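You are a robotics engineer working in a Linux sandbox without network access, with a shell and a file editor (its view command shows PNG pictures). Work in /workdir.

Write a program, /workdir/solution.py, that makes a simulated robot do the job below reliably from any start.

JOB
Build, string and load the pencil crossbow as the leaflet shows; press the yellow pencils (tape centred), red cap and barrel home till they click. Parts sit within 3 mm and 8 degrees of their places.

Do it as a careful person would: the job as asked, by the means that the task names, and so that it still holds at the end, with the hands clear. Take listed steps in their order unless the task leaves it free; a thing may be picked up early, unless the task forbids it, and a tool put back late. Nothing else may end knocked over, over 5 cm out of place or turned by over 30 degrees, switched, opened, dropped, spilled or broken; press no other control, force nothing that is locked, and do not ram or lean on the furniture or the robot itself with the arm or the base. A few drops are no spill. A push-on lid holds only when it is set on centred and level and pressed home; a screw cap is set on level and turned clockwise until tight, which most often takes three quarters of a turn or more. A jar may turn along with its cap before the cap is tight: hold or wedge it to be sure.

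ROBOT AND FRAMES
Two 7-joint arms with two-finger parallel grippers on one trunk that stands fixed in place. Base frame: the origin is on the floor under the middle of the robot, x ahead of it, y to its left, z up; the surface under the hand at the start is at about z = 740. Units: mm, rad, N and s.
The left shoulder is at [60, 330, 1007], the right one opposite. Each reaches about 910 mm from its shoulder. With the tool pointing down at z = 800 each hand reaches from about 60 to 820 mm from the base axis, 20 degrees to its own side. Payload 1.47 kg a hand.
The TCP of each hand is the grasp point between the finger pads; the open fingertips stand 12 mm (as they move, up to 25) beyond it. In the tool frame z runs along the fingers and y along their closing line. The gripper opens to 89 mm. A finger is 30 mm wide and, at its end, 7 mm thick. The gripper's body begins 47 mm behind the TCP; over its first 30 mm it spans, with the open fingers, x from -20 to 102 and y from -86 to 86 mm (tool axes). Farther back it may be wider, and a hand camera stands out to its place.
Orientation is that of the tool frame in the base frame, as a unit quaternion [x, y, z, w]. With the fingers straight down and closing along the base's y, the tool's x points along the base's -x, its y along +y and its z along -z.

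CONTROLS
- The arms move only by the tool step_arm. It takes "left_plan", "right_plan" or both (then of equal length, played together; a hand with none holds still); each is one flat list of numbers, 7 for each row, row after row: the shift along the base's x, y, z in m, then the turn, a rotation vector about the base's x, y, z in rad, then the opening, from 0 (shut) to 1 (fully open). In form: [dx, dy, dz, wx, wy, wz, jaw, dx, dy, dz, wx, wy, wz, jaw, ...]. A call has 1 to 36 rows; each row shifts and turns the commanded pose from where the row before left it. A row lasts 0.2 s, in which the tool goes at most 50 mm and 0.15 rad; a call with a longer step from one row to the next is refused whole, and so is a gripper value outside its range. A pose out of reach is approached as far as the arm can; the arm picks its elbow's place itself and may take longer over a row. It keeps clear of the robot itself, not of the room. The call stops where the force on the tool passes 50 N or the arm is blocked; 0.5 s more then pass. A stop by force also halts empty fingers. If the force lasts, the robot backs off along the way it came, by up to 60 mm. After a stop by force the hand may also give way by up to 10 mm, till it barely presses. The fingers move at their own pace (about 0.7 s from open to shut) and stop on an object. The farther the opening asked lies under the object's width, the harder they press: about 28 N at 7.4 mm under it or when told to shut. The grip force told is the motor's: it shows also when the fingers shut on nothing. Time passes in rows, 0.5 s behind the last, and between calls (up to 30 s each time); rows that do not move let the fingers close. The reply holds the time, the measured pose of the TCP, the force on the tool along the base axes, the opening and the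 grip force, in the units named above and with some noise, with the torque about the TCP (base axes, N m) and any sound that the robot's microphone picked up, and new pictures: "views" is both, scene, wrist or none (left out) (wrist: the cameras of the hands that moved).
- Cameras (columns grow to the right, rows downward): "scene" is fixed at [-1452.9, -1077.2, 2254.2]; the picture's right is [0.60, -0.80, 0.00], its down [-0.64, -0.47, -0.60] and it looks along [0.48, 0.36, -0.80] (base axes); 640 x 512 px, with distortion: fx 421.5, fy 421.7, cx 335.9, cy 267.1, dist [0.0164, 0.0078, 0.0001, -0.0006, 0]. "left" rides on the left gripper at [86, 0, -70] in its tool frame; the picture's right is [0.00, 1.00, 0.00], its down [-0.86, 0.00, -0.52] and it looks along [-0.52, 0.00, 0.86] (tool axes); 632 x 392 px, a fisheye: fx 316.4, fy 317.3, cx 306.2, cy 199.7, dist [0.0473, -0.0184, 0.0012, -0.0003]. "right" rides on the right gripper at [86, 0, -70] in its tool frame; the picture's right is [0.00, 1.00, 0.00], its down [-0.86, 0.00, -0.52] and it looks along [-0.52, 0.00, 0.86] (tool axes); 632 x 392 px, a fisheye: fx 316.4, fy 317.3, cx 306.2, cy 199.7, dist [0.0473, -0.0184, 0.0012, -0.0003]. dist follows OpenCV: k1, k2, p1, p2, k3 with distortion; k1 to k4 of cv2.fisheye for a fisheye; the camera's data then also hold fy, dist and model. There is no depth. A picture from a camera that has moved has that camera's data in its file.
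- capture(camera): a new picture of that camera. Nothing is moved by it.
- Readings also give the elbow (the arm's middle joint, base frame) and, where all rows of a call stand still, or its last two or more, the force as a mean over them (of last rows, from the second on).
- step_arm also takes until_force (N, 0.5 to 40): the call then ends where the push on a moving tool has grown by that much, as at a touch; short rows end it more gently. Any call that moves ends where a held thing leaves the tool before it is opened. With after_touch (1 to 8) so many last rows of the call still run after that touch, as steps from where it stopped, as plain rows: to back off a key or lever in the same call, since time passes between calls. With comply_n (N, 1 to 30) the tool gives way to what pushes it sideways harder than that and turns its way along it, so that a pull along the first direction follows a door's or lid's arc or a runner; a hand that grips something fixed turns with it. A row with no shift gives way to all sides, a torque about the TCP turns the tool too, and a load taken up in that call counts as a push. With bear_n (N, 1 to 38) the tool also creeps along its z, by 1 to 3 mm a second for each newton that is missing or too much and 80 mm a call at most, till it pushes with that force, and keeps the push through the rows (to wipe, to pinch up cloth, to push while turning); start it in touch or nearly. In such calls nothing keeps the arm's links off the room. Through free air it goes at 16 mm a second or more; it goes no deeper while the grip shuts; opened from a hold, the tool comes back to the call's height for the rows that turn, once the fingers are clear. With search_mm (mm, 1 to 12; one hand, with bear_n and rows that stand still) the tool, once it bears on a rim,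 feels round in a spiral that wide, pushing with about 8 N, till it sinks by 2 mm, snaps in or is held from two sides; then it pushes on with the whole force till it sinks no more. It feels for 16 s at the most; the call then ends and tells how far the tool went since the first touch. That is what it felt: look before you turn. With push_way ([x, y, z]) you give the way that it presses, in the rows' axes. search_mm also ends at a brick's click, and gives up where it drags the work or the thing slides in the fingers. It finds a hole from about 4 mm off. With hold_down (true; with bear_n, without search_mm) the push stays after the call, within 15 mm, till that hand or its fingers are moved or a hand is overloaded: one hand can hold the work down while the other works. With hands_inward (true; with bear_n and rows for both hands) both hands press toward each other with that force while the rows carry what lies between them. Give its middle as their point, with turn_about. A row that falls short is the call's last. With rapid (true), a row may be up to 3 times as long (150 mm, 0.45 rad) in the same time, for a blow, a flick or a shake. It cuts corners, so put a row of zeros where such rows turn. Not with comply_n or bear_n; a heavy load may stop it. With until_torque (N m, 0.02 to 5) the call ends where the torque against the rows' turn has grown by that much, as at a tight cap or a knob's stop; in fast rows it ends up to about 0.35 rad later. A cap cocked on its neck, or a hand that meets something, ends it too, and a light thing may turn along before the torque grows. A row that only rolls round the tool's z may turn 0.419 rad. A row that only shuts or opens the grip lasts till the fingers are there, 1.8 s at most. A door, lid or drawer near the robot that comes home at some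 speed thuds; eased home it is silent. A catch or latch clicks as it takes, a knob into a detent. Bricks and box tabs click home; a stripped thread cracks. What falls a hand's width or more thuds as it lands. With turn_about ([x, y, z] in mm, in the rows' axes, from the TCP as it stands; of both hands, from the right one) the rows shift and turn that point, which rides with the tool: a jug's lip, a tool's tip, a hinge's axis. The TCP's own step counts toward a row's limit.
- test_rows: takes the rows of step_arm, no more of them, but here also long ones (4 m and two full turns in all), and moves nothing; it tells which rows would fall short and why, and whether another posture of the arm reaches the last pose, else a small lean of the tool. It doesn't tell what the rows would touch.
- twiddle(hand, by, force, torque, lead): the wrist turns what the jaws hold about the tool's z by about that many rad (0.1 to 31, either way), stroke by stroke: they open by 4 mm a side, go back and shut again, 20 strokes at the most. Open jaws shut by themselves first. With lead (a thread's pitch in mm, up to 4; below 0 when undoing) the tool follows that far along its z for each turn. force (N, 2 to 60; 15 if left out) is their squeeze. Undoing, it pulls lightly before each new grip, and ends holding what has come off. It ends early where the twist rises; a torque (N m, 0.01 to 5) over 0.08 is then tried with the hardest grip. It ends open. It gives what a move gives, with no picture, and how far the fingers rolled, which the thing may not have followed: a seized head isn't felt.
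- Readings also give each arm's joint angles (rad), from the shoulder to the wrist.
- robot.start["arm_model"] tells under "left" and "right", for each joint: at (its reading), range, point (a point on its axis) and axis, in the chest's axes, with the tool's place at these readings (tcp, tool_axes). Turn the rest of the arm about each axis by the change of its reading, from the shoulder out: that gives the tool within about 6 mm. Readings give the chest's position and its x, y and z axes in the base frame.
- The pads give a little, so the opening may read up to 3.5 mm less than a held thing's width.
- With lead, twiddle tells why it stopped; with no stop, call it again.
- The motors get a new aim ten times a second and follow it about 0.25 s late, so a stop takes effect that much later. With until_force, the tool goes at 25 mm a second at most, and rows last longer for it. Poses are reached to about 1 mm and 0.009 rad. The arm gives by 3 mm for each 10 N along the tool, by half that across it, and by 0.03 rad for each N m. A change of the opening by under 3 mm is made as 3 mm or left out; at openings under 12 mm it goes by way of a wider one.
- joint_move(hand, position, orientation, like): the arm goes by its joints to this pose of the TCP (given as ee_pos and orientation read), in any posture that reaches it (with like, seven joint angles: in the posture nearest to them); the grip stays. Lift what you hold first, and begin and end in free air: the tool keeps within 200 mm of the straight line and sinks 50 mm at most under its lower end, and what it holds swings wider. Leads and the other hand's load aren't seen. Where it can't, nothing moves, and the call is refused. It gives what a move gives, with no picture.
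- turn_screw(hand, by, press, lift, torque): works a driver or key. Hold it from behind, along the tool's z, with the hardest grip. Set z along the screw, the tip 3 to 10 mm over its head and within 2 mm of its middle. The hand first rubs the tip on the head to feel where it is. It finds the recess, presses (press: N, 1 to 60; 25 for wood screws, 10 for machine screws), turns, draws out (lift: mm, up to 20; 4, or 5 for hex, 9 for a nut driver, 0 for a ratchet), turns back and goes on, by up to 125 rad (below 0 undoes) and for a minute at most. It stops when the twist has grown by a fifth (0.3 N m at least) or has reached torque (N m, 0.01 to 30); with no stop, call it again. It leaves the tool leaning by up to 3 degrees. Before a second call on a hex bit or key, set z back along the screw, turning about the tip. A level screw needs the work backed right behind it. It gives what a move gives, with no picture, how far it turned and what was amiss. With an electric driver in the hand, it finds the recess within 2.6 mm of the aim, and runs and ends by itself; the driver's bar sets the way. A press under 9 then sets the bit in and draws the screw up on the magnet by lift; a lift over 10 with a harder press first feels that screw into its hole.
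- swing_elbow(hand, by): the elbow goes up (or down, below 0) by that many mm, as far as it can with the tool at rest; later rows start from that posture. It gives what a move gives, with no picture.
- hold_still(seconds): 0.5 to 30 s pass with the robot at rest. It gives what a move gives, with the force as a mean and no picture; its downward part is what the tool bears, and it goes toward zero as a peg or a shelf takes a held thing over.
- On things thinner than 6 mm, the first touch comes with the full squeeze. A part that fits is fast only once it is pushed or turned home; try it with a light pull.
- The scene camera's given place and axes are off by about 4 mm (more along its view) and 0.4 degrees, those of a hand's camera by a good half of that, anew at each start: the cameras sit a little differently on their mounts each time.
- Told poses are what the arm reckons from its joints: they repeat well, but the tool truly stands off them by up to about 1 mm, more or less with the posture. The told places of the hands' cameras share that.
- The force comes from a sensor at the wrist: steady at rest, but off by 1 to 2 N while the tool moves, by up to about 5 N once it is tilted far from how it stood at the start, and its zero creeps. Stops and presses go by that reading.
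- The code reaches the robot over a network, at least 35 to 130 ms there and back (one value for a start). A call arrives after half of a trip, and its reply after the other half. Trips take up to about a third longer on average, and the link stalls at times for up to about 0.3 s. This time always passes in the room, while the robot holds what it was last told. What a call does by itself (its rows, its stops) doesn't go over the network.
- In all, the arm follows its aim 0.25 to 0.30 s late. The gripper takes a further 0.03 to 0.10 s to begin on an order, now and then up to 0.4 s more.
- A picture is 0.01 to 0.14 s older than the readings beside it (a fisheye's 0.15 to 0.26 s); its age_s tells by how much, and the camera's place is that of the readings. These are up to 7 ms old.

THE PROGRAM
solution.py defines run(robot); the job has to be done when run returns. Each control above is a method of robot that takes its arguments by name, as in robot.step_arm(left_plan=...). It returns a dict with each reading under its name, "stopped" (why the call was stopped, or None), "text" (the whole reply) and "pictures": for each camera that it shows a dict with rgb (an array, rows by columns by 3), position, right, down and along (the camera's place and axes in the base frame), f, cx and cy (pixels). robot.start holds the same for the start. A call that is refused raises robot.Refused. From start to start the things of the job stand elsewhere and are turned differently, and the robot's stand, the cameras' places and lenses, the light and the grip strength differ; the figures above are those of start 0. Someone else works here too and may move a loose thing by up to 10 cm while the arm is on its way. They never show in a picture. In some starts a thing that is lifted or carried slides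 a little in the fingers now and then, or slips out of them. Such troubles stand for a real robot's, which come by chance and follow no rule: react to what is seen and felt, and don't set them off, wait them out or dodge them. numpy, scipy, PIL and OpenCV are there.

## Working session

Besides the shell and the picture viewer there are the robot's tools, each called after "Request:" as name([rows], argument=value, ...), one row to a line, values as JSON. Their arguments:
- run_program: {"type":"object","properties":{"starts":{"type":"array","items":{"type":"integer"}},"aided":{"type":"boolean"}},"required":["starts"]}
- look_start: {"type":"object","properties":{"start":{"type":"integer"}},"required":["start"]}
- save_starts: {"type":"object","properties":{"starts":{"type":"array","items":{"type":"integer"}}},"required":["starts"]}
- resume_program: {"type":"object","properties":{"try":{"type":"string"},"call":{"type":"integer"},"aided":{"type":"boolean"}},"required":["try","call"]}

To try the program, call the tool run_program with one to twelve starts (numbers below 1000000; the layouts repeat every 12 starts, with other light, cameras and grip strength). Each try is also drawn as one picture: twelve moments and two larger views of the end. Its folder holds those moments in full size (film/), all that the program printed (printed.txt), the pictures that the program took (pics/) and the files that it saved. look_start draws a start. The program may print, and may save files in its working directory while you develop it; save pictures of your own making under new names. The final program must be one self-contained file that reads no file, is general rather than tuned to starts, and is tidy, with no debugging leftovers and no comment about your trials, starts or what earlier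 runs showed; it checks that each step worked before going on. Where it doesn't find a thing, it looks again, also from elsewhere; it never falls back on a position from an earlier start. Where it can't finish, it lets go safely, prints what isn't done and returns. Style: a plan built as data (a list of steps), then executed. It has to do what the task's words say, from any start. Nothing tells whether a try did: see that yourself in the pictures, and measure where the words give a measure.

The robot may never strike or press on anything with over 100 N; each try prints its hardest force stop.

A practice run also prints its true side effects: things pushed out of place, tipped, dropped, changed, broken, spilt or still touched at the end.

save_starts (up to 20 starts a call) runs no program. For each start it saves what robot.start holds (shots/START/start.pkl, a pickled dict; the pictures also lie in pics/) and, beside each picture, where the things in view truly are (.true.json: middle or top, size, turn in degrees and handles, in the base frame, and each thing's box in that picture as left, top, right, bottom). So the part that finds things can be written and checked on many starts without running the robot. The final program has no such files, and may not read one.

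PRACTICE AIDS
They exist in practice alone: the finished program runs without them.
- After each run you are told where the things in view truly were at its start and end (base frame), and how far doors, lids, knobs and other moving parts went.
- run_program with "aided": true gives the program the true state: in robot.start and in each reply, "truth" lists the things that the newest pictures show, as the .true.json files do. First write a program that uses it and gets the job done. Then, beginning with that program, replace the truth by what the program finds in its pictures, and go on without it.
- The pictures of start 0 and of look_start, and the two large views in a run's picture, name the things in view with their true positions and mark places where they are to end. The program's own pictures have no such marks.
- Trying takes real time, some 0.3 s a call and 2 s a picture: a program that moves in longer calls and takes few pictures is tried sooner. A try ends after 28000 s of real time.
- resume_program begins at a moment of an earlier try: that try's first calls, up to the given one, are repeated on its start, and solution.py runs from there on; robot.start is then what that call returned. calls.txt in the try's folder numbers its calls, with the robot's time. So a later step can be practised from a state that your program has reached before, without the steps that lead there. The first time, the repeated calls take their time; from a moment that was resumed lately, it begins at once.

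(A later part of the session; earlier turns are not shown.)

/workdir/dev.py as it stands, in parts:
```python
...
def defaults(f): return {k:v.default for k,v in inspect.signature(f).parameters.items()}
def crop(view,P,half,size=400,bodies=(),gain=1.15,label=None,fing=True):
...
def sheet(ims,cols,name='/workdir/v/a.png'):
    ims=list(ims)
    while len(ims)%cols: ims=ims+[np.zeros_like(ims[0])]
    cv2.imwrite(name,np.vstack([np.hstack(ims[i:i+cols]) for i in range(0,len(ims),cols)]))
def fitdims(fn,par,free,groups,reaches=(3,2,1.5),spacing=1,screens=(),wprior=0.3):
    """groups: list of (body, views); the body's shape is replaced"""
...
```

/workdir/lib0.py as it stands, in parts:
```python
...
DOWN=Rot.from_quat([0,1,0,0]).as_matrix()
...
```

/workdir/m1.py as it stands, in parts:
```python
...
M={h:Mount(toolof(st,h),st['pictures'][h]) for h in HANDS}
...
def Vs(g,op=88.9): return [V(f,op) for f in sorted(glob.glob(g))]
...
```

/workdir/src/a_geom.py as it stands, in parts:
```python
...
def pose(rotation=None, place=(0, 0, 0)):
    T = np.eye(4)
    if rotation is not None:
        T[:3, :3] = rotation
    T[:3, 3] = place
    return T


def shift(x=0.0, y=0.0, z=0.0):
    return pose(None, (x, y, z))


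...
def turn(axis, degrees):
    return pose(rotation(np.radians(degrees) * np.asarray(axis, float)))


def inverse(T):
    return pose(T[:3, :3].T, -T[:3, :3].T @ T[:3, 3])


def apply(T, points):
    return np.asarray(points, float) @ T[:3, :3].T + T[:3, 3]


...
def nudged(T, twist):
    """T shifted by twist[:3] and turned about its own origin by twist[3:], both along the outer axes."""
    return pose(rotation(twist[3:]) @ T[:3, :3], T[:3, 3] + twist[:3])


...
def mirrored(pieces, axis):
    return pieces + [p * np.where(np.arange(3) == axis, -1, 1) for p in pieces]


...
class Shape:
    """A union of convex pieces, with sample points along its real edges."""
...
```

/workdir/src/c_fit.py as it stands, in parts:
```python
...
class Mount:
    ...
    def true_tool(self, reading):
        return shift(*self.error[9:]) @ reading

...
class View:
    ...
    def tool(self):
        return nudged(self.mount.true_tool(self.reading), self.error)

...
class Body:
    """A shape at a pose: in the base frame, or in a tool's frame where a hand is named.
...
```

View /workdir/v/a.png

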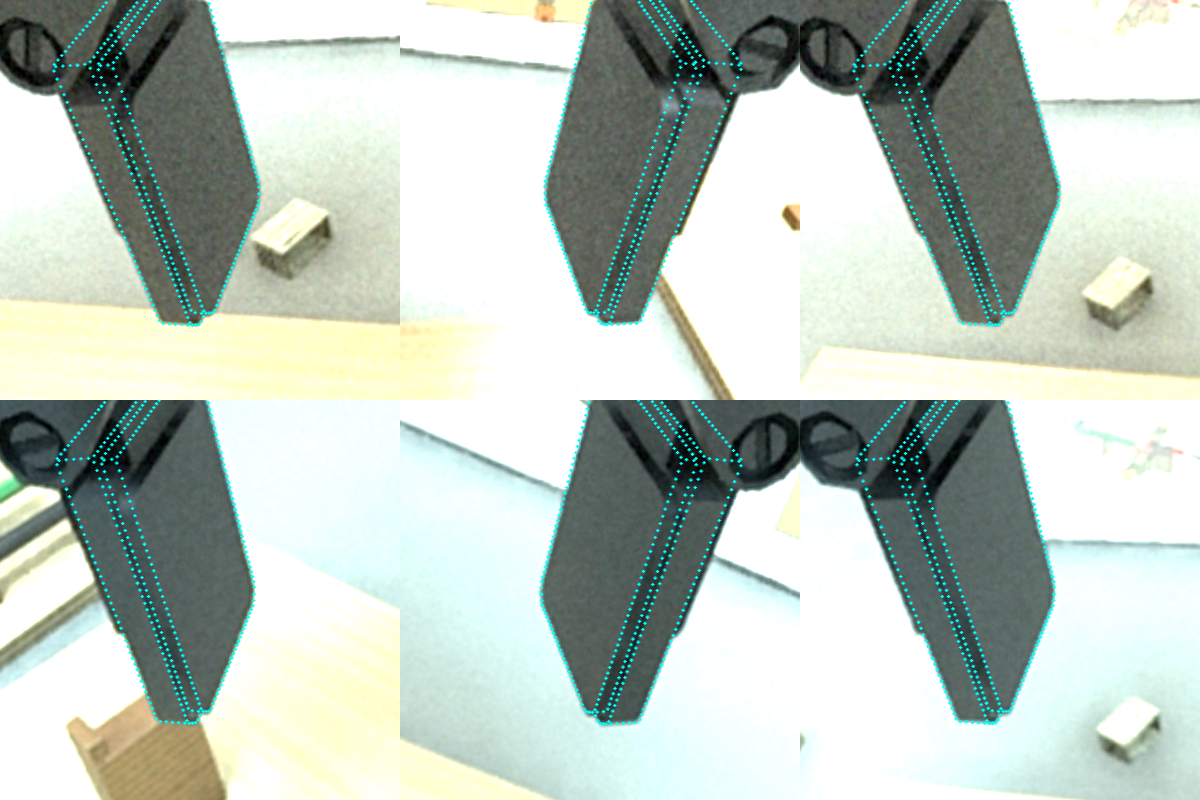

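```bash
cd /workdir; cat > m2.py <<'EOF'
from m1 import *
def tube(x0,x1,w,h,iw,ih,c,c0=None):
    c0=c if c0 is None else c0
    def wall(a,ia,b): return np.array([[x,s*b,z] for x,z in [(x0,a),(x1,a),(x1,ia+c),(x1-c,ia),(x0+c0,ia),(x0,ia+c0)] for s in(-1,1)])
    return mirrored([wall(h,ih,w)],2)+mirrored([wall(w,iw,h)[:,[0,2,1]]],1)
def band(l=7,w=11,h=6,iw=8.6,ih=3.9,c=1): return tube(-l,l,w,h,iw,ih,c)
def saddle(w=14,t=4.5,pi=9,h=20): return [box(-w,w,-w,w,0,t)]+mirrored(mirrored([box(pi,w,pi,w,t,h)],0),1)
def cap(w=17,wy=17,t=9,x1=55,ay=7.5,az=5.5,c0=9,c1=21,d0=43,ci=4.2,co=7,cz=16,s0=6,si=3,sk=14.5,se=9,sx=14.5):
    return [box(-w,w,-wy,wy,az,t),box(w,x1,-ay,ay,az,t)]+mirrored([box(-w,w,sk,wy,0,az),box(c0,c1,ci,co,t,cz),box(d0,x1,ci,co,t,cz),box(s0,c0,si,co,t,cz)]+mirrored([box(sx,w,se,sk,0,az)],0),1)
def tip(x0=-11.5,x1=11.5,w=11.5,h=6.6,iw=8.6,ih=3.9,c=1,xe=-8.5,px=-5.7,pr=2.7,pt=22,rr=4,r0=18.7,r1=20.7):
    U=turn(EY,-90)
    return tube(x0,x1,w,h,iw,ih,c,0.01)+[box(x0,xe,-iw,iw,-ih,ih),apply(shift(px)@U,rod([(h,pr),(pt,pr)])),apply(shift(px)@U,rod([(r0,rr),(r1,rr)]))]
def prism(xz,y): return np.array([[x,s*y,z] for x,z in xz for s in (-1,1)],float)
def peg(l=12,w=11,h=6,iw=8.6,ih=3.9,c=1,x0=-44,x1=28,y=4.7,zm=13.7,zt=20.5,ze=18.5,xs=16,zj=18,zj2=16,xj=24,xp=-6,wl=6,wy=6,wt=22,wx=0,zt2=20.5):
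    up=prism([(x0,zt2),(xp,zt),(xs,zt),(x1,zj),(x1,zj2),(xj,zm),(xp,zm),(x0,ze)],y); lo=up*[1,1,-1]+[0,0,2*zm]
    return tube(-l,l,w,h,iw,ih,c)+[up,lo,box(wx-wl,wx+wl,-wy,wy,h,wt)]
def held(tag,fn,G,op):
    out=[]
    for v in Vs(f'runs/007_start0/v_{tag}_*',0):
        p,R=v.raw['other']; tool=M['right'].true_tool(pose(R,p))
        f=Body(dev.fingers(op),tool,[1.5]*3+[.01]*3); b=Body(Shape(fn(),1),tool@G,[3]*3+[.1]*3)
        b.screens=[f]; out.append((b,[v]))
    return out
def joint(gs,G):
    for b,vs in gs: fit([b,b.screens[0]],vs,(8,6,4,3,2),settle=False)
if __name__=='__main__':
    ims=[]
    # band
    b=Body(Shape(band(),1),shift(405,-88,755),LOOSE); vs=Vs('runs/005_start0/v_band*'); fit([b],vs); print(b.T[:3,3],b.score)
    gs=held('band',band,inverse(shift(405,-88,780)@DOWN)@shift(405,-88,754.5),21.5); joint(gs,None)
    fitdims(band,defaults(band),list(defaults(band)),[(b,vs)]+gs)
    ims+=[crop(g[1][0],g[0].T[:3,3],18,390,[g[0]]+g[0].screens) for g in gs[1:]]+[crop(vs[1],b.T[:3,3],18,390,[b])]
    b=Body(Shape(peg(),1),shift(334,-55,755)@turn(EZ,116)@shift(8),LOOSE); vs=Vs('runs/005_start0/v_peg*'); fit([b],vs); print(b.T[:3,3],b.score)
    gs=held('peg',peg,inverse(shift(*(np.array([334,-55,782])+turn(EZ,116)[:3,:3]@[8,0,0]))@turn(EZ,-64)@DOWN)@b.T,21.7); joint(gs,None)
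    fitdims(peg,defaults(peg),list(defaults(peg)),[(b,vs)]+gs,reaches=(4,3,2,1.5))
    ims+=[crop(g[1][0],g[0].T[:3,3],36,390,[g[0]]+g[0].screens) for g in gs[::2]]+[crop(vs[i],[334,-55,763],40,390,[b]) for i in (1,3)]
    best=[]
    vs=Vs('runs/005_start0/v_cap*')
    for a in (-15,0,15):
      for c in (-15,0,15):
        b=Body(Shape(cap(),1),shift(551,-160,754)@turn(EZ,111)@turn(EY,a)@turn(EX,c)@shift(-19,0,-8),LOOSE); fit([b],vs,(12,10,8,6,4,3,2),settle=False); best.append(b)
    b=max(best,key=lambda b:b.score); print(b.T,b.score)
    gs=held('cap',cap,inverse(shift(558,-178,776)@turn(EZ,-69)@DOWN)@b.T,27.7)
    g2=[]
    for g in gs:
        best=[]
        for k in range(12):
            c=Body(g[0].shape,g[0].T@nudged(np.eye(4),np.random.randn(6)*[2,2,2,.1,.1,.1]),LOOSE); c.screens=g[0].screens; fit([c],g[1],(12,8,6,4,3,2),screens=c.screens,settle=False); best.append(c)
        g2.append((max(best,key=lambda b:b.score),g[1])); print(g2[-1][0].score)
    gs=g2
    fitdims(cap,defaults(cap),list(defaults(cap)),[(b,vs)]+gs,reaches=(4,3,2,1.5))
    ims+=[crop(g[1][0],g[0].T[:3,3],36,390,[g[0]]+g[0].screens) for g in gs[1::2]]+[crop(vs[i],[551,-160,754],40,390,[b]) for i in (1,2)]
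    b=Body(Shape(saddle(),1),shift(350,-267,740)@turn(EZ,-61),LOOSE); vs=Vs('runs/005_start0/v_saddle*'); fit([b],vs); print(b.T[:3,3],b.score)
    fitdims(saddle,defaults(saddle),list(defaults(saddle)),[(b,vs)]); ims+=[crop(vs[1],[350,-267,750],26,390,[b])]
    b=Body(Shape(tip(),1),shift(350,-7,755.5)@turn(EZ,191),LOOSE); vs=Vs('runs/005_start0/v_tip*')[:4]; fit([b],vs); print(b.T[:3,3],b.score)
    b2=Body(b.shape,shift(333,24,751.5)@turn(EZ,106)@turn(EY,-90)@shift(0,0,-8),LOOSE)
    best=[]
    for k in range(4):
        c=Body(b.shape,shift(333,24,751.5)@turn(EZ,16+90*k)@turn(EY,-90)@shift(0,0,-8),LOOSE); fit([c],vs,(10,8,6,4,3,2),settle=False); best.append(c)
    b2=max(best,key=lambda b:b.score); print(b2.T,b2.score)
    fitdims(tip,defaults(tip),[k for k in defaults(tip) if k!='x0'],[(b,vs),(b2,vs)]); ims+=[crop(vs[i],[342,8,757],34,390,[b,b2]) for i in (0,1,3)]
    sheet(ims,4)
EOF
time python3 m2.py
```

```text
[405.41 -88.21 753.72] 0.7345986094951472
band med 0.193 {'l': 7.1, 'w': 10.92, 'h': 6.1, 'iw': 8.4, 'ih': 3.78, 'c': 1.15}
[330.39 -48.03 754.34] 0.3685821516112553
peg med 0.232 {'l': 12.24, 'w': 10.92, 'h': 6.21, 'iw': 8.52, 'ih': 4.06, 'c': 0.13, 'x0': -45.2, 'x1': 28.0, 'y': 4.73, 'zm': 12.54, 'zt': 18.84, 'ze': 18.09, 'xs': 19.21, 'zj': 17.3, 'zj2': 14.74, 'xj': 23.02, 'xp': -10.73, 'wl': 5.51, 'wy': 6.16, 'wt': 20.95, 'wx': -0.4, 'zt2': 19.68}
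[[  -0.36   -0.88    0.3   555.19]
 [   0.93   -0.34    0.12 -178.39]
 [  -0.01    0.32    0.95  745.56]
 [   0.      0.      0.      1.  ]] 0.5603010471605429
0.6701191357469879
0.5979253706046758
0.49168486592854743
0.3809705924427332
cap med 0.238 {'w': 17.09, 'wy': 17.14, 't': 9.19, 'x1': 55.2, 'ay': 7.4, 'az': 5.92, 'c0': 8.49, 'c1': 20.55, 'd0': 43.41, 'ci': 4.61, 'co': 7.41, 'cz': 16.21, 's0': 5.77, 'si': 2.52, 'sk': 14.86, 'se': 9.1, 'sx': 14.55}
[ 349.95 -267.84  738.61] 0.700483580021514
saddle med 0.215 {'w': 13.94, 't': 4.97, 'pi': 8.97, 'h': 19.37}
[350.22  -7.32 755.16] 0.6947464735745361
[[ -0.    -0.96   0.28 330.56]
 [ -0.    -0.28  -0.96  30.64]
 [  1.    -0.    -0.   750.92]
 [  0.     0.     0.     1.  ]] 0.6430873561778798
tip med 0.168 {'x0': -11.5, 'x1': 11.56, 'w': 11.48, 'h': 6.73, 'iw': 8.48, 'ih': 3.81, 'c': 1.0, 'xe': -9.16, 'px': -5.44, 'pr': 2.78, 'pt': 21.15, 'rr': 3.61, 'r0': 17.66, 'r1': 19.92}
real	0m17.857s
user	0m26.179s
sys	0m0.750s
```

View /workdir/v/a.png

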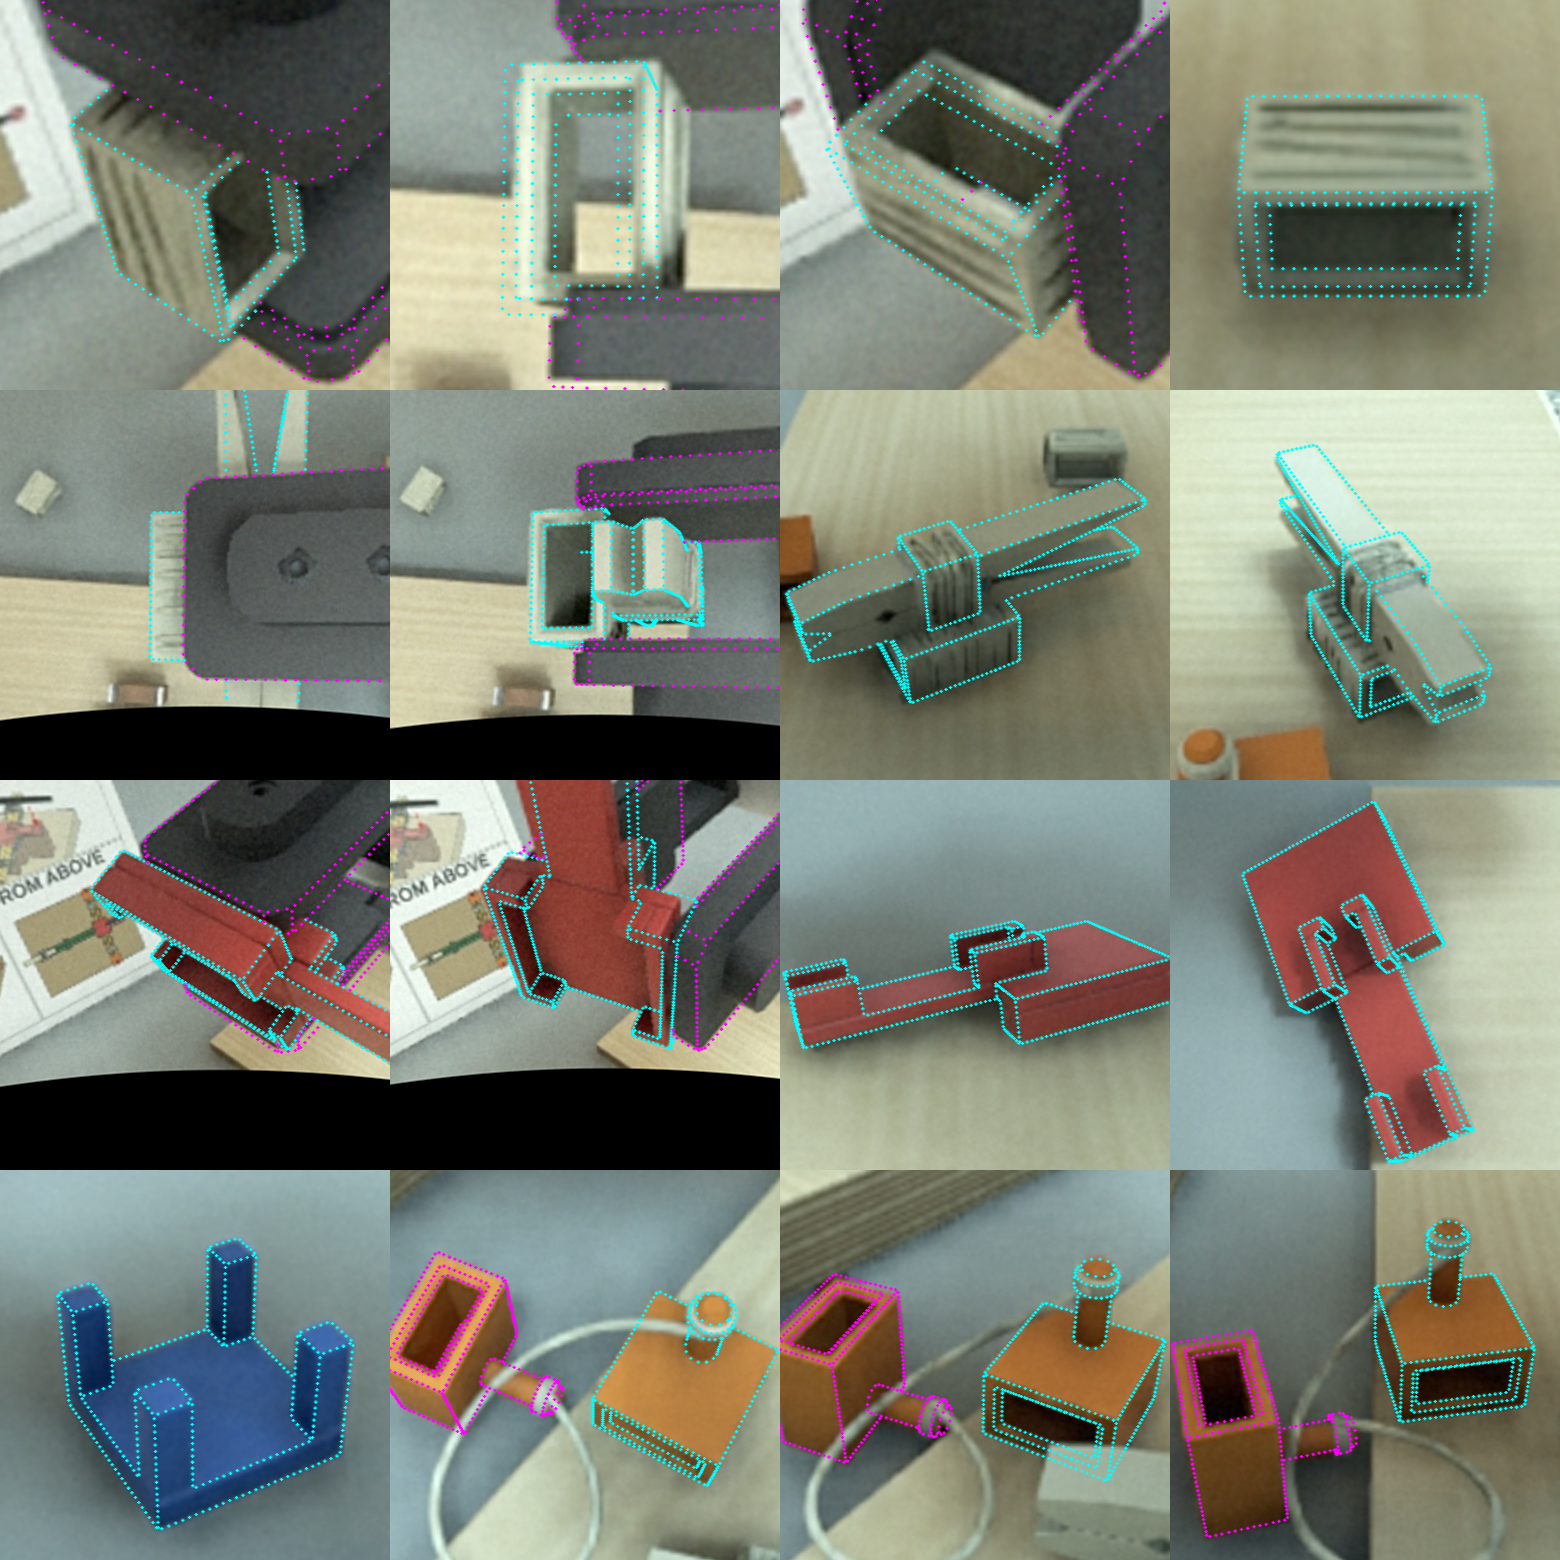

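```bash
cd /workdir; ls -la . src; cat src/a_geom.py; cat src/c_fit.py
```

```text
.:
total 108
drwxr-xr-x  8 agent agent 4096 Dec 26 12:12 .
drwxr-xr-x 22 root  root  4096 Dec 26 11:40 ..
-rw-r--r--  1 agent agent  389 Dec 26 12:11 cal0.pkl
-rw-r--r--  1 agent agent 1219 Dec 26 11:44 cam.py
-rw-r--r--  1 agent agent 3340 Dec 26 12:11 dev.py
-rw-r--r--  1 agent agent 1116 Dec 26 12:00 fj.py
-rw-r--r--  1 agent agent  879 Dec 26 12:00 fj2.py
-rw-r--r--  1 agent agent 1936 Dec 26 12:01 fj3.py
-rw-r--r--  1 agent agent 2797 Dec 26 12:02 fp.py
-rw-r--r--  1 agent agent 1605 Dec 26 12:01 jig.pkl
-rw-r--r--  1 agent agent  845 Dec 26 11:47 leaf.py
-rw-r--r--  1 agent agent 1839 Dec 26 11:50 lib0.py
-rw-r--r--  1 agent agent 3059 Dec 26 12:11 m1.py
-rw-r--r--  1 agent agent 4698 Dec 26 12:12 m2.py
-rw-r--r--  1 agent agent 3818 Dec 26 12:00 mkfit.py
-rw-r--r--  1 agent agent  196 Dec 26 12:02 mr.pkl
drwxr-xr-x  2 agent agent 4096 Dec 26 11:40 pics
drwxr-xr-x  7 agent agent 4096 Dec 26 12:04 runs
drwxr-xr-x 30 agent agent 4096 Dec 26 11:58 shots
-rw-r--r--  1 agent agent 1131 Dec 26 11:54 show.py
-rw-r--r--  1 agent agent 4144 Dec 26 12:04 solution.py
drwxr-xr-x  2 agent agent 4096 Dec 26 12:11 src
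drwxr-xr-x  3 agent agent 4096 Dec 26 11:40 start0
-rw-r--r--  1 agent agent 2305 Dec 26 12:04 t.py
drwxr-xr-x  2 agent agent 4096 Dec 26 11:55 v

src:
total 28
drwxr-xr-x 2 agent agent  4096 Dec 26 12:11 .
drwxr-xr-x 8 agent agent  4096 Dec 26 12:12 ..
-rw-r--r-- 1 agent agent  6174 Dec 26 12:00 a_geom.py
-rw-r--r-- 1 agent agent 11302 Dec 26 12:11 c_fit.py
"""Builds, strings and loads the pencil crossbow.

Every part is found by fitting a solid model of it to the edges in the pictures of the hand cameras.
Lengths are in mm, angles in degrees unless they are rotation vectors, and poses are 4 x 4 matrices.
"""
import itertools

import cv2
import numpy as np
from scipy.spatial import ConvexHull
from scipy.spatial.transform import Rotation

HANDS = ("left", "right")
EX, EY, EZ = np.eye(3)


class Failure(Exception):
    """A step that could not be done."""


# ---------------------------------------------------------------- poses

def pose(rotation=None, place=(0, 0, 0)):
    T = np.eye(4)
    if rotation is not None:
        T[:3, :3] = rotation
    T[:3, 3] = place
    return T


def shift(x=0.0, y=0.0, z=0.0):
    return pose(None, (x, y, z))


def rotation(vector):
    return cv2.Rodrigues(np.array(vector, float))[0]


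def rotation_vector(R):
    return Rotation.from_matrix(R[:3, :3]).as_rotvec()


def turn(axis, degrees):
    return pose(rotation(np.radians(degrees) * np.asarray(axis, float)))


def inverse(T):
    return pose(T[:3, :3].T, -T[:3, :3].T @ T[:3, 3])


def apply(T, points):
    return np.asarray(points, float) @ T[:3, :3].T + T[:3, 3]


def unit(v):
    v = np.asarray(v, float)
    return v / np.maximum(np.linalg.norm(v, axis=-1, keepdims=True), 1e-12)


def nudged(T, twist):
    """T shifted by twist[:3] and turned about its own origin by twist[3:], both along the outer axes."""
    return pose(rotation(twist[3:]) @ T[:3, :3], T[:3, 3] + twist[:3])


def twist_between(A, B):
    """The nudge that takes A to B."""
    return np.r_[B[:3, 3] - A[:3, 3], rotation_vector(B[:3, :3] @ A[:3, :3].T)]


def apart(A, B):
    """Distance and angle between two poses."""
    d = twist_between(A, B)
    return np.linalg.norm(d[:3]), np.degrees(np.linalg.norm(d[3:]))


def heading(v):
    return np.degrees(np.arctan2(v[1], v[0]))


def wrap(degrees):
    return (degrees + 180) % 360 - 180


def angle(a, b):
    return np.degrees(np.arccos(np.clip(unit(a) @ unit(b), -1, 1)))


def raised(T, by):
    return shift(z=by) @ T


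DOWN = turn(EY, 180)


# ---------------------------------------------------------------- solid models

def box(x0, x1, y0, y1, z0, z1):
    return np.array(list(itertools.product((x0, x1), (y0, y1), (z0, z1))), float)


def rod(stations, sides=12, phase=0.0):
    """A convex body of revolution about x, from (x, radius) pairs."""
    a = np.radians(phase) + 2 * np.pi * np.arange(sides) / sides
    return np.vstack([np.c_[np.full(sides, x), r * np.cos(a), r * np.sin(a)] for x, r in stations])


def mirrored(pieces, axis):
    return pieces + [p * np.where(np.arange(3) == axis, -1, 1) for p in pieces]


def faces_and_edges(vertices):
    hull = ConvexHull(vertices)
    planes, face = [], []
    for e in hull.equations:
        same = [i for i, p in enumerate(planes) if np.abs(p - e).max() < 1e-4]
        face.append(same[0] if same else len(planes))
        if not same:
            planes.append(e)
    edges = []
    for i, corners in enumerate(hull.simplices):
        for k, j in enumerate(hull.neighbors[i]):
            if j > i and face[i] != face[j]:
                edges.append((corners[k - 1], corners[k - 2], face[i], face[j]))
    return np.array(planes), edges


class Shape:
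    """A union of convex pieces, with sample points along its real edges."""

    def __init__(self, pieces, spacing=1.5, crease=40):
        self.pieces = [np.asarray(p, float) for p in pieces]
        self.corners = np.vstack(self.pieces)
        self.centre = (self.corners.min(0) + self.corners.max(0)) / 2
        self.radius = np.linalg.norm(self.corners - self.centre, axis=1).max()
        solids = [faces_and_edges(p) for p in self.pieces]
        self.planes = np.vstack([s[0] for s in solids])
        self.first = np.cumsum([0] + [len(s[0]) for s in solids[:-1]])
        rows, offset = [], 0
        for vertices, (planes, edges) in zip(self.pieces, solids):
            for a, b, f, g in edges:
                length = np.linalg.norm(vertices[b] - vertices[a])
                count = int(round(length / max(spacing, length / 40)))
                rows += [np.r_[offset + a, offset + b, (k + .5) / count, planes[f, :3], planes[g, :3]]
                         for k in range(count)]
            offset += len(vertices)
        rows = np.array(rows)
        a, b = self.corners[rows[:, 0].astype(int)], self.corners[rows[:, 1].astype(int)]
        points, along, n1, n2 = a + (b - a) * rows[:, 2:3], unit(b - a), rows[:, 3:6], rows[:, 6:9]
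        ring = np.radians(np.arange(3.7, 360, 10))
        around = np.cos(ring)[:, None, None] * n1 + np.sin(ring)[:, None, None] * np.cross(along, n1)
        filled = (self.depth(points + 0.12 * around) > 0).mean(0)
        alone = 0.5 - np.arccos(np.clip((n1 * n2).sum(1), -1, 1)) / (2 * np.pi)
        hollow = (filled > 0.56) & (filled < 0.9)
        keep = hollow | (filled < 0.44) | (np.abs(filled - alone) < 0.03) & (alone > 0.4)
        keep &= ~np.tril(np.linalg.norm(points[:, None] - points, axis=2) < 0.3 * spacing, -1)[:, keep].any(1) | (alone > 0.4)
        self.source = rows[keep, :3]
        self.points, self.along, self.n1, self.n2 = points[keep], along[keep], n1[keep], n2[keep]
        self.sharp = (hollow | (alone < 0.5 - crease / 360))[keep]
        self.hollow = hollow[keep]

    def depth(self, points):
        """How far inside the shape the points are; outside, minus a lower bound of the distance."""
        d = points @ self.planes[:, :3].T + self.planes[:, 3]
        return -np.maximum.reduceat(d, self.first, axis=-1).min(-1)

    def hides(self, points, eye):
        """Whether the shape stands between each point and the eye."""
        at = points @ self.planes[:, :3].T + self.planes[:, 3]
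        rate = (eye - points) @ self.planes[:, :3].T
        rate = np.where(np.abs(rate) < 1e-9, 1e-9, rate)
        t = -(at + 0.03) / rate
        enter = np.maximum.reduceat(np.where(rate < 0, t, 0), self.first, axis=-1)
        leave = np.minimum.reduceat(np.where(rate > 0, t, 1), self.first, axis=-1)
        return (np.maximum(enter, 0) < np.minimum(leave, 1)).any(-1)


# ---------------------------------------------------------------- cameras

class Mount:
    """Where a hand's camera sits, with the errors found by calibration."""

    # shift and turn on the hand, focal length, principal point, offset of the arm's reckoning
    SPREAD = np.array([1.5] * 3 + [0.005] * 3 + [0.004, 2.5, 2.5] + [0.6] * 3)

    def __init__(self, tool, picture):
        self.told = inverse(tool) @ camera_pose(picture)
        self.error = np.zeros(12)

    def place(self):
        return nudged(self.told, self.error[:6])

    def true_tool(self, reading):
        return shift(*self.error[9:]) @ reading

    def reading_for(self, tool):
        return shift(*-self.error[9:]) @ tool


def camera_pose(picture):
    axes = np.array([picture["right"], picture["down"], picture["along"]], float).T
    return pose(Rotation.from_matrix(axes).as_matrix(), picture["position"])


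class View:
    """One picture of a hand camera."""

    SPREAD = np.array([0.35] * 3 + [0.0015] * 3)

    def __init__(self, hand, mount, picture, tcp, opening):
        self.hand, self.mount, self.opening = hand, mount, opening
        self.rgb = np.ascontiguousarray(picture["rgb"])
        self.smooth = cv2.GaussianBlur(self.rgb.astype(np.float32), (0, 0), 0.7)
        self.size = np.array(self.rgb.shape[1::-1])
        self.focal = np.array([picture["f"], picture["fy"]])
        self.middle = np.array([picture["cx"], picture["cy"]])
        self.dist = np.array(picture["dist"], float)
        self.reading = pose(camera_pose(picture)[:3, :3] @ mount.told[:3, :3].T, tcp)
        self.error = np.zeros(6)
        self.maps = {}

    def tool(self):
        return nudged(self.mount.true_tool(self.reading), self.error)

    def camera(self):
        return self.tool() @ self.mount.place()

    def eye(self):
        return self.camera()[:3, 3]

    def bend(self, theta):
        t, k = theta * theta, self.dist
        return 1 + t * (k[0] + t * (k[1] + t * (k[2] + t * k[3])))

    def project(self, points):
        q = apply(inverse(self.camera()), points)
        r = np.maximum(np.hypot(q[..., 0], q[..., 1]), 1e-9)
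        theta = np.arctan2(r, q[..., 2])
        lens = self.mount.error[6:9]
        scale = theta * self.bend(np.minimum(theta, 1.4)) / r * (1 + lens[0])
        return self.middle + lens[1:] + self.focal * q[..., :2] * scale[..., None]

    def rays(self, pixels):
        lens = self.mount.error[6:9]
        xy = (np.asarray(pixels, float) - self.middle - lens[1:]) / self.focal / (1 + lens[0])
        d = np.maximum(np.linalg.norm(xy, axis=-1), 1e-9)
        theta = d
        for _ in range(5):
            theta = d / self.bend(theta)
        q = np.concatenate([xy * (np.sin(theta) / d)[..., None], np.cos(theta)[..., None]], -1)
        return q @ self.camera()[:3, :3].T

    def at_height(self, pixels, z):
        d, eye = self.rays(pixels), self.eye()
        return eye + d * ((z - eye[2]) / np.minimum(d[..., 2], -1e-3))[..., None]

    def inside(self, pixels, margin=4):
        near_middle = np.linalg.norm((pixels - self.middle) / self.focal, axis=-1) < 1.08
        return ((pixels > margin) & (pixels < self.size - 1 - margin)).all(-1) & near_middle


def sample(image, pixels):
    m = np.asarray(pixels, np.float32)
    flat = m.reshape(-1, 2)
    count = len(flat)
    flat = np.resize(flat, (-(-max(count, 1) // 256), 256, 2)) if count else np.zeros((1, 256, 2), np.float32)
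    out = cv2.remap(image, flat, None, cv2.INTER_LINEAR, borderMode=cv2.BORDER_REPLICATE)
    return out.reshape((-1,) + image.shape[2:])[:count].reshape(m.shape[:-1] + image.shape[2:])


# ---------------------------------------------------------------- fitting models to edges

LOOSE = np.array([30.0] * 3 + [0.5] * 3)


class Body:
    """A shape at a pose: in the base frame, or in a tool's frame where a hand is named.

    spread says how far a fit may move it, in its own axes; None leaves it where it is.
    """

    def __init__(self, shape, T, spread=None, hand=None, colour=None):
        self.shape, self.T, self.hand, self.colour = shape, T, hand, colour
        self.spread = None if spread is None else np.array(spread, float)
        self.score = 0.0

    def seen_at(self, view):
        if self.hand is None:
            return self.T
        return view.tool() @ self.T if self.hand == view.hand else None


def visible_edges(view, body, others):
    """Indices of the body's edge samples that the view shows, and which of them lie on its outline."""
    T, s, eye = body.seen_at(view), body.shape, view.eye()
    local = apply(inverse(T), eye)
    to_eye = unit(local - s.points)
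    f1, f2 = (to_eye * s.n1).sum(1), (to_eye * s.n2).sum(1)
    outline = (f1 * f2 < 0) & ~s.hollow
    index = np.flatnonzero((outline | s.sharp & (np.maximum(f1, f2) > 0)) & view.inside(view.project(apply(T, s.points))))
    index = index[~s.hides(s.points[index], local)]
    for other in others:
        O = None if other is body else other.seen_at(view)
        if O is not None and len(index):
            back = inverse(O)
            index = index[~other.shape.hides(apply(back @ T, s.points[index]), apply(back, eye))]
    return index, outline[index]


def find_edges(view, pixels, normals, reach, likeness=None, outward=None):
    """Looks across each expected edge. Gives the offset of the edge found, and how much it counts."""
    steps = np.arange(-reach - 1, reach + 1.01, 0.5)
    line = pixels[:, None] + normals[:, None] * steps[:, None]
    side = np.c_[-normals[:, 1], normals[:, 0]][:, None]
    profile = sum(sample(view.smooth, line + k * side) for k in (-1.5, 0, 1.5)) / 3
    slope = np.linalg.norm(profile[:, 2:] - profile[:, :-2], axis=2)
    contrast = slope / (profile[:, 1:-1].mean(2) + 40)
    peak = (slope[:, 1:-1] >= slope[:, 2:]) & (slope[:, 1:-1] >= slope[:, :-2])
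    worth = peak * np.sqrt(contrast[:, 1:-1]) * np.exp(-0.5 * (steps[2:-2] / (0.7 * reach)) ** 2)
    if likeness is not None:
        out = (normals * outward[:, None] * 2.0)[:, None]
        within, beyond = sample(likeness, line[:, 2:-2] - out), sample(likeness, line[:, 2:-2] + out)
        agrees = np.where(outward[:, None] != 0, 0.15 + 0.5 * within + np.clip(within - beyond, 0, 1), 0.3 + within)
        worth = worth * agrees
    row, j = np.arange(len(pixels)), worth.argmax(1) + 1
    a, b, c = slope[row, j - 1], slope[row, j], slope[row, j + 1]
    offset = steps[j + 1] + 0.5 * np.clip(0.5 * (a - c) / np.minimum(a - 2 * b + c, -1e-6), -1, 1)
    return offset, np.clip((contrast[row, j] - 0.015) / 0.05, 0, 1) * (worth.max(1) > 0)


def measure(view, body, others, reach):
    """The edges found for one body in one view: samples, points in the picture, normals, weights."""
    index, outline = visible_edges(view, body, others)
    if not len(index):
        return None
    T, s = body.seen_at(view), body.shape
    pixels = view.project(apply(T, s.points[index]))
    along = view.project(apply(T, s.points[index] + 0.1 * s.along[index])) - pixels
    length = np.linalg.norm(along, axis=1)
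    normals = unit(np.c_[-along[:, 1], along[:, 0]])
    likeness = outward = None
    if body.colour:
        likeness = colour_map(view, body.colour)
        out = view.project(apply(T, s.points[index] + 0.1 * (s.n1 + s.n2)[index])) - pixels
        outward = np.sign((out * normals).sum(1)) * outline
    offset, weight = find_edges(view, pixels, normals, reach, likeness, outward)
    share = np.clip(length / (0.1 * view.focal[0]) * np.linalg.norm(apply(T, s.points[index]) - view.eye(), axis=1), 0, 1)
    return index, pixels + normals * offset[:, None], normals, weight, share


def fit(bodies, views, reaches=(6, 4, 2.5, 1.5), screens=(), calibrate=False, settle=True):
    """Moves the bodies, and the views a little, until the models lie on the pictures' edges.

    screens are bodies that only hide things. Each body's score is the share of its edges that were found.
    """
    slots, spreads = {}, []
    mounts = list({id(v.mount): v.mount for v in views}.values()) if calibrate else []
    movers = [b for b in bodies if b.spread is not None]
    for thing in movers + (list(views) if settle else []) + mounts:
        slots[id(thing)] = len(spreads)
        spreads += list(thing.spread if isinstance(thing, Body) else thing.SPREAD)
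    prior = 1 / np.array(spreads) ** 2
    starts = {id(b): b.T for b in movers}
    everything = list(bodies) + list(screens)
    for reach in reaches:
        found = []
        for view in views:
            others = everything + [Body(fingers(view.opening), np.eye(4), hand=view.hand)] * (
                not any(b.hand == view.hand and b.colour == "black" for b in bodies))
            found += [(view, b, measure(view, b, others, reach)) for b in bodies if b.seen_at(view) is not None]
        found = [f for f in found if f[2] is not None]
        for tolerance in (max(0.6, reach / 2), max(0.5, reach / 4)):
            state = np.zeros(len(prior))
            for b in movers:
                state[slots[id(b)]:][:6] = twist_between(np.eye(4), inverse(starts[id(b)]) @ b.T)
            for thing in (list(views) if settle else []) + mounts:
                state[slots[id(thing)]:][:len(thing.error)] = thing.error
            H, g = np.diag(prior), prior * state
            tally = {id(b): np.array([0.0, 1e-6]) for b in bodies}
            for view, body, (index, pixels, normals, weight, share) in found:
                residual, columns, J = linearise(view, body, index, pixels, normals, slots)
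                w = weight * share / (1 + (residual / tolerance) ** 2) ** 2
                H[np.ix_(columns, columns)] += J.T @ (J * w[:, None])
                g[columns] += J.T @ (residual * w)
                tally[id(body)] += (weight * share * np.exp(-0.5 * (residual / 0.7) ** 2)).sum(), share.sum()
            step = -np.linalg.solve(H, g)
            for b in movers:
                b.T = b.T @ nudged(np.eye(4), step[slots[id(b)]:][:6])
            for thing in (list(views) if settle else []) + mounts:
                thing.error = thing.error + step[slots[id(thing)]:][:len(thing.error)]
    for b in bodies:
        b.score, b.support = tally[id(b)][0] / tally[id(b)][1], tally[id(b)][1]
    return bodies[0]


def linearise(view, body, index, pixels, normals, slots):
    """Residuals in pixels, and their derivatives by the unknowns that have a slot."""
    T, tool = body.seen_at(view), view.tool()
    X = apply(T, body.shape.points[index])
    probe = view.project(X + 0.01 * np.vstack([np.zeros(3), np.eye(3)])[:, None])
    residual = ((probe[0] - pixels) * normals).sum(1)
    g = ((probe[1:] - probe[0]) * normals).sum(2).T / 0.01
    free = float(body.hand is None)
    columns, blocks = [], [np.zeros((len(X), 0))]

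    def add(thing, *parts):
        if id(thing) in slots:
            blocks.extend(parts)
            columns.extend(slots[id(thing)] + np.arange(sum(p.shape[1] for p in parts)))

    add(body, g @ T[:3, :3], np.cross(X - T[:3, 3], g) @ T[:3, :3])
    add(view, -g * free, -np.cross(X - tool[:3, 3], g) * free)
    add(view.mount, -g @ tool[:3, :3], -np.cross(X - view.eye(), g) @ tool[:3, :3],
        ((probe[0] - view.middle) * normals).sum(1, keepdims=True), normals, -g * free)
    return residual, np.array(columns, int), np.hstack(blocks)
```

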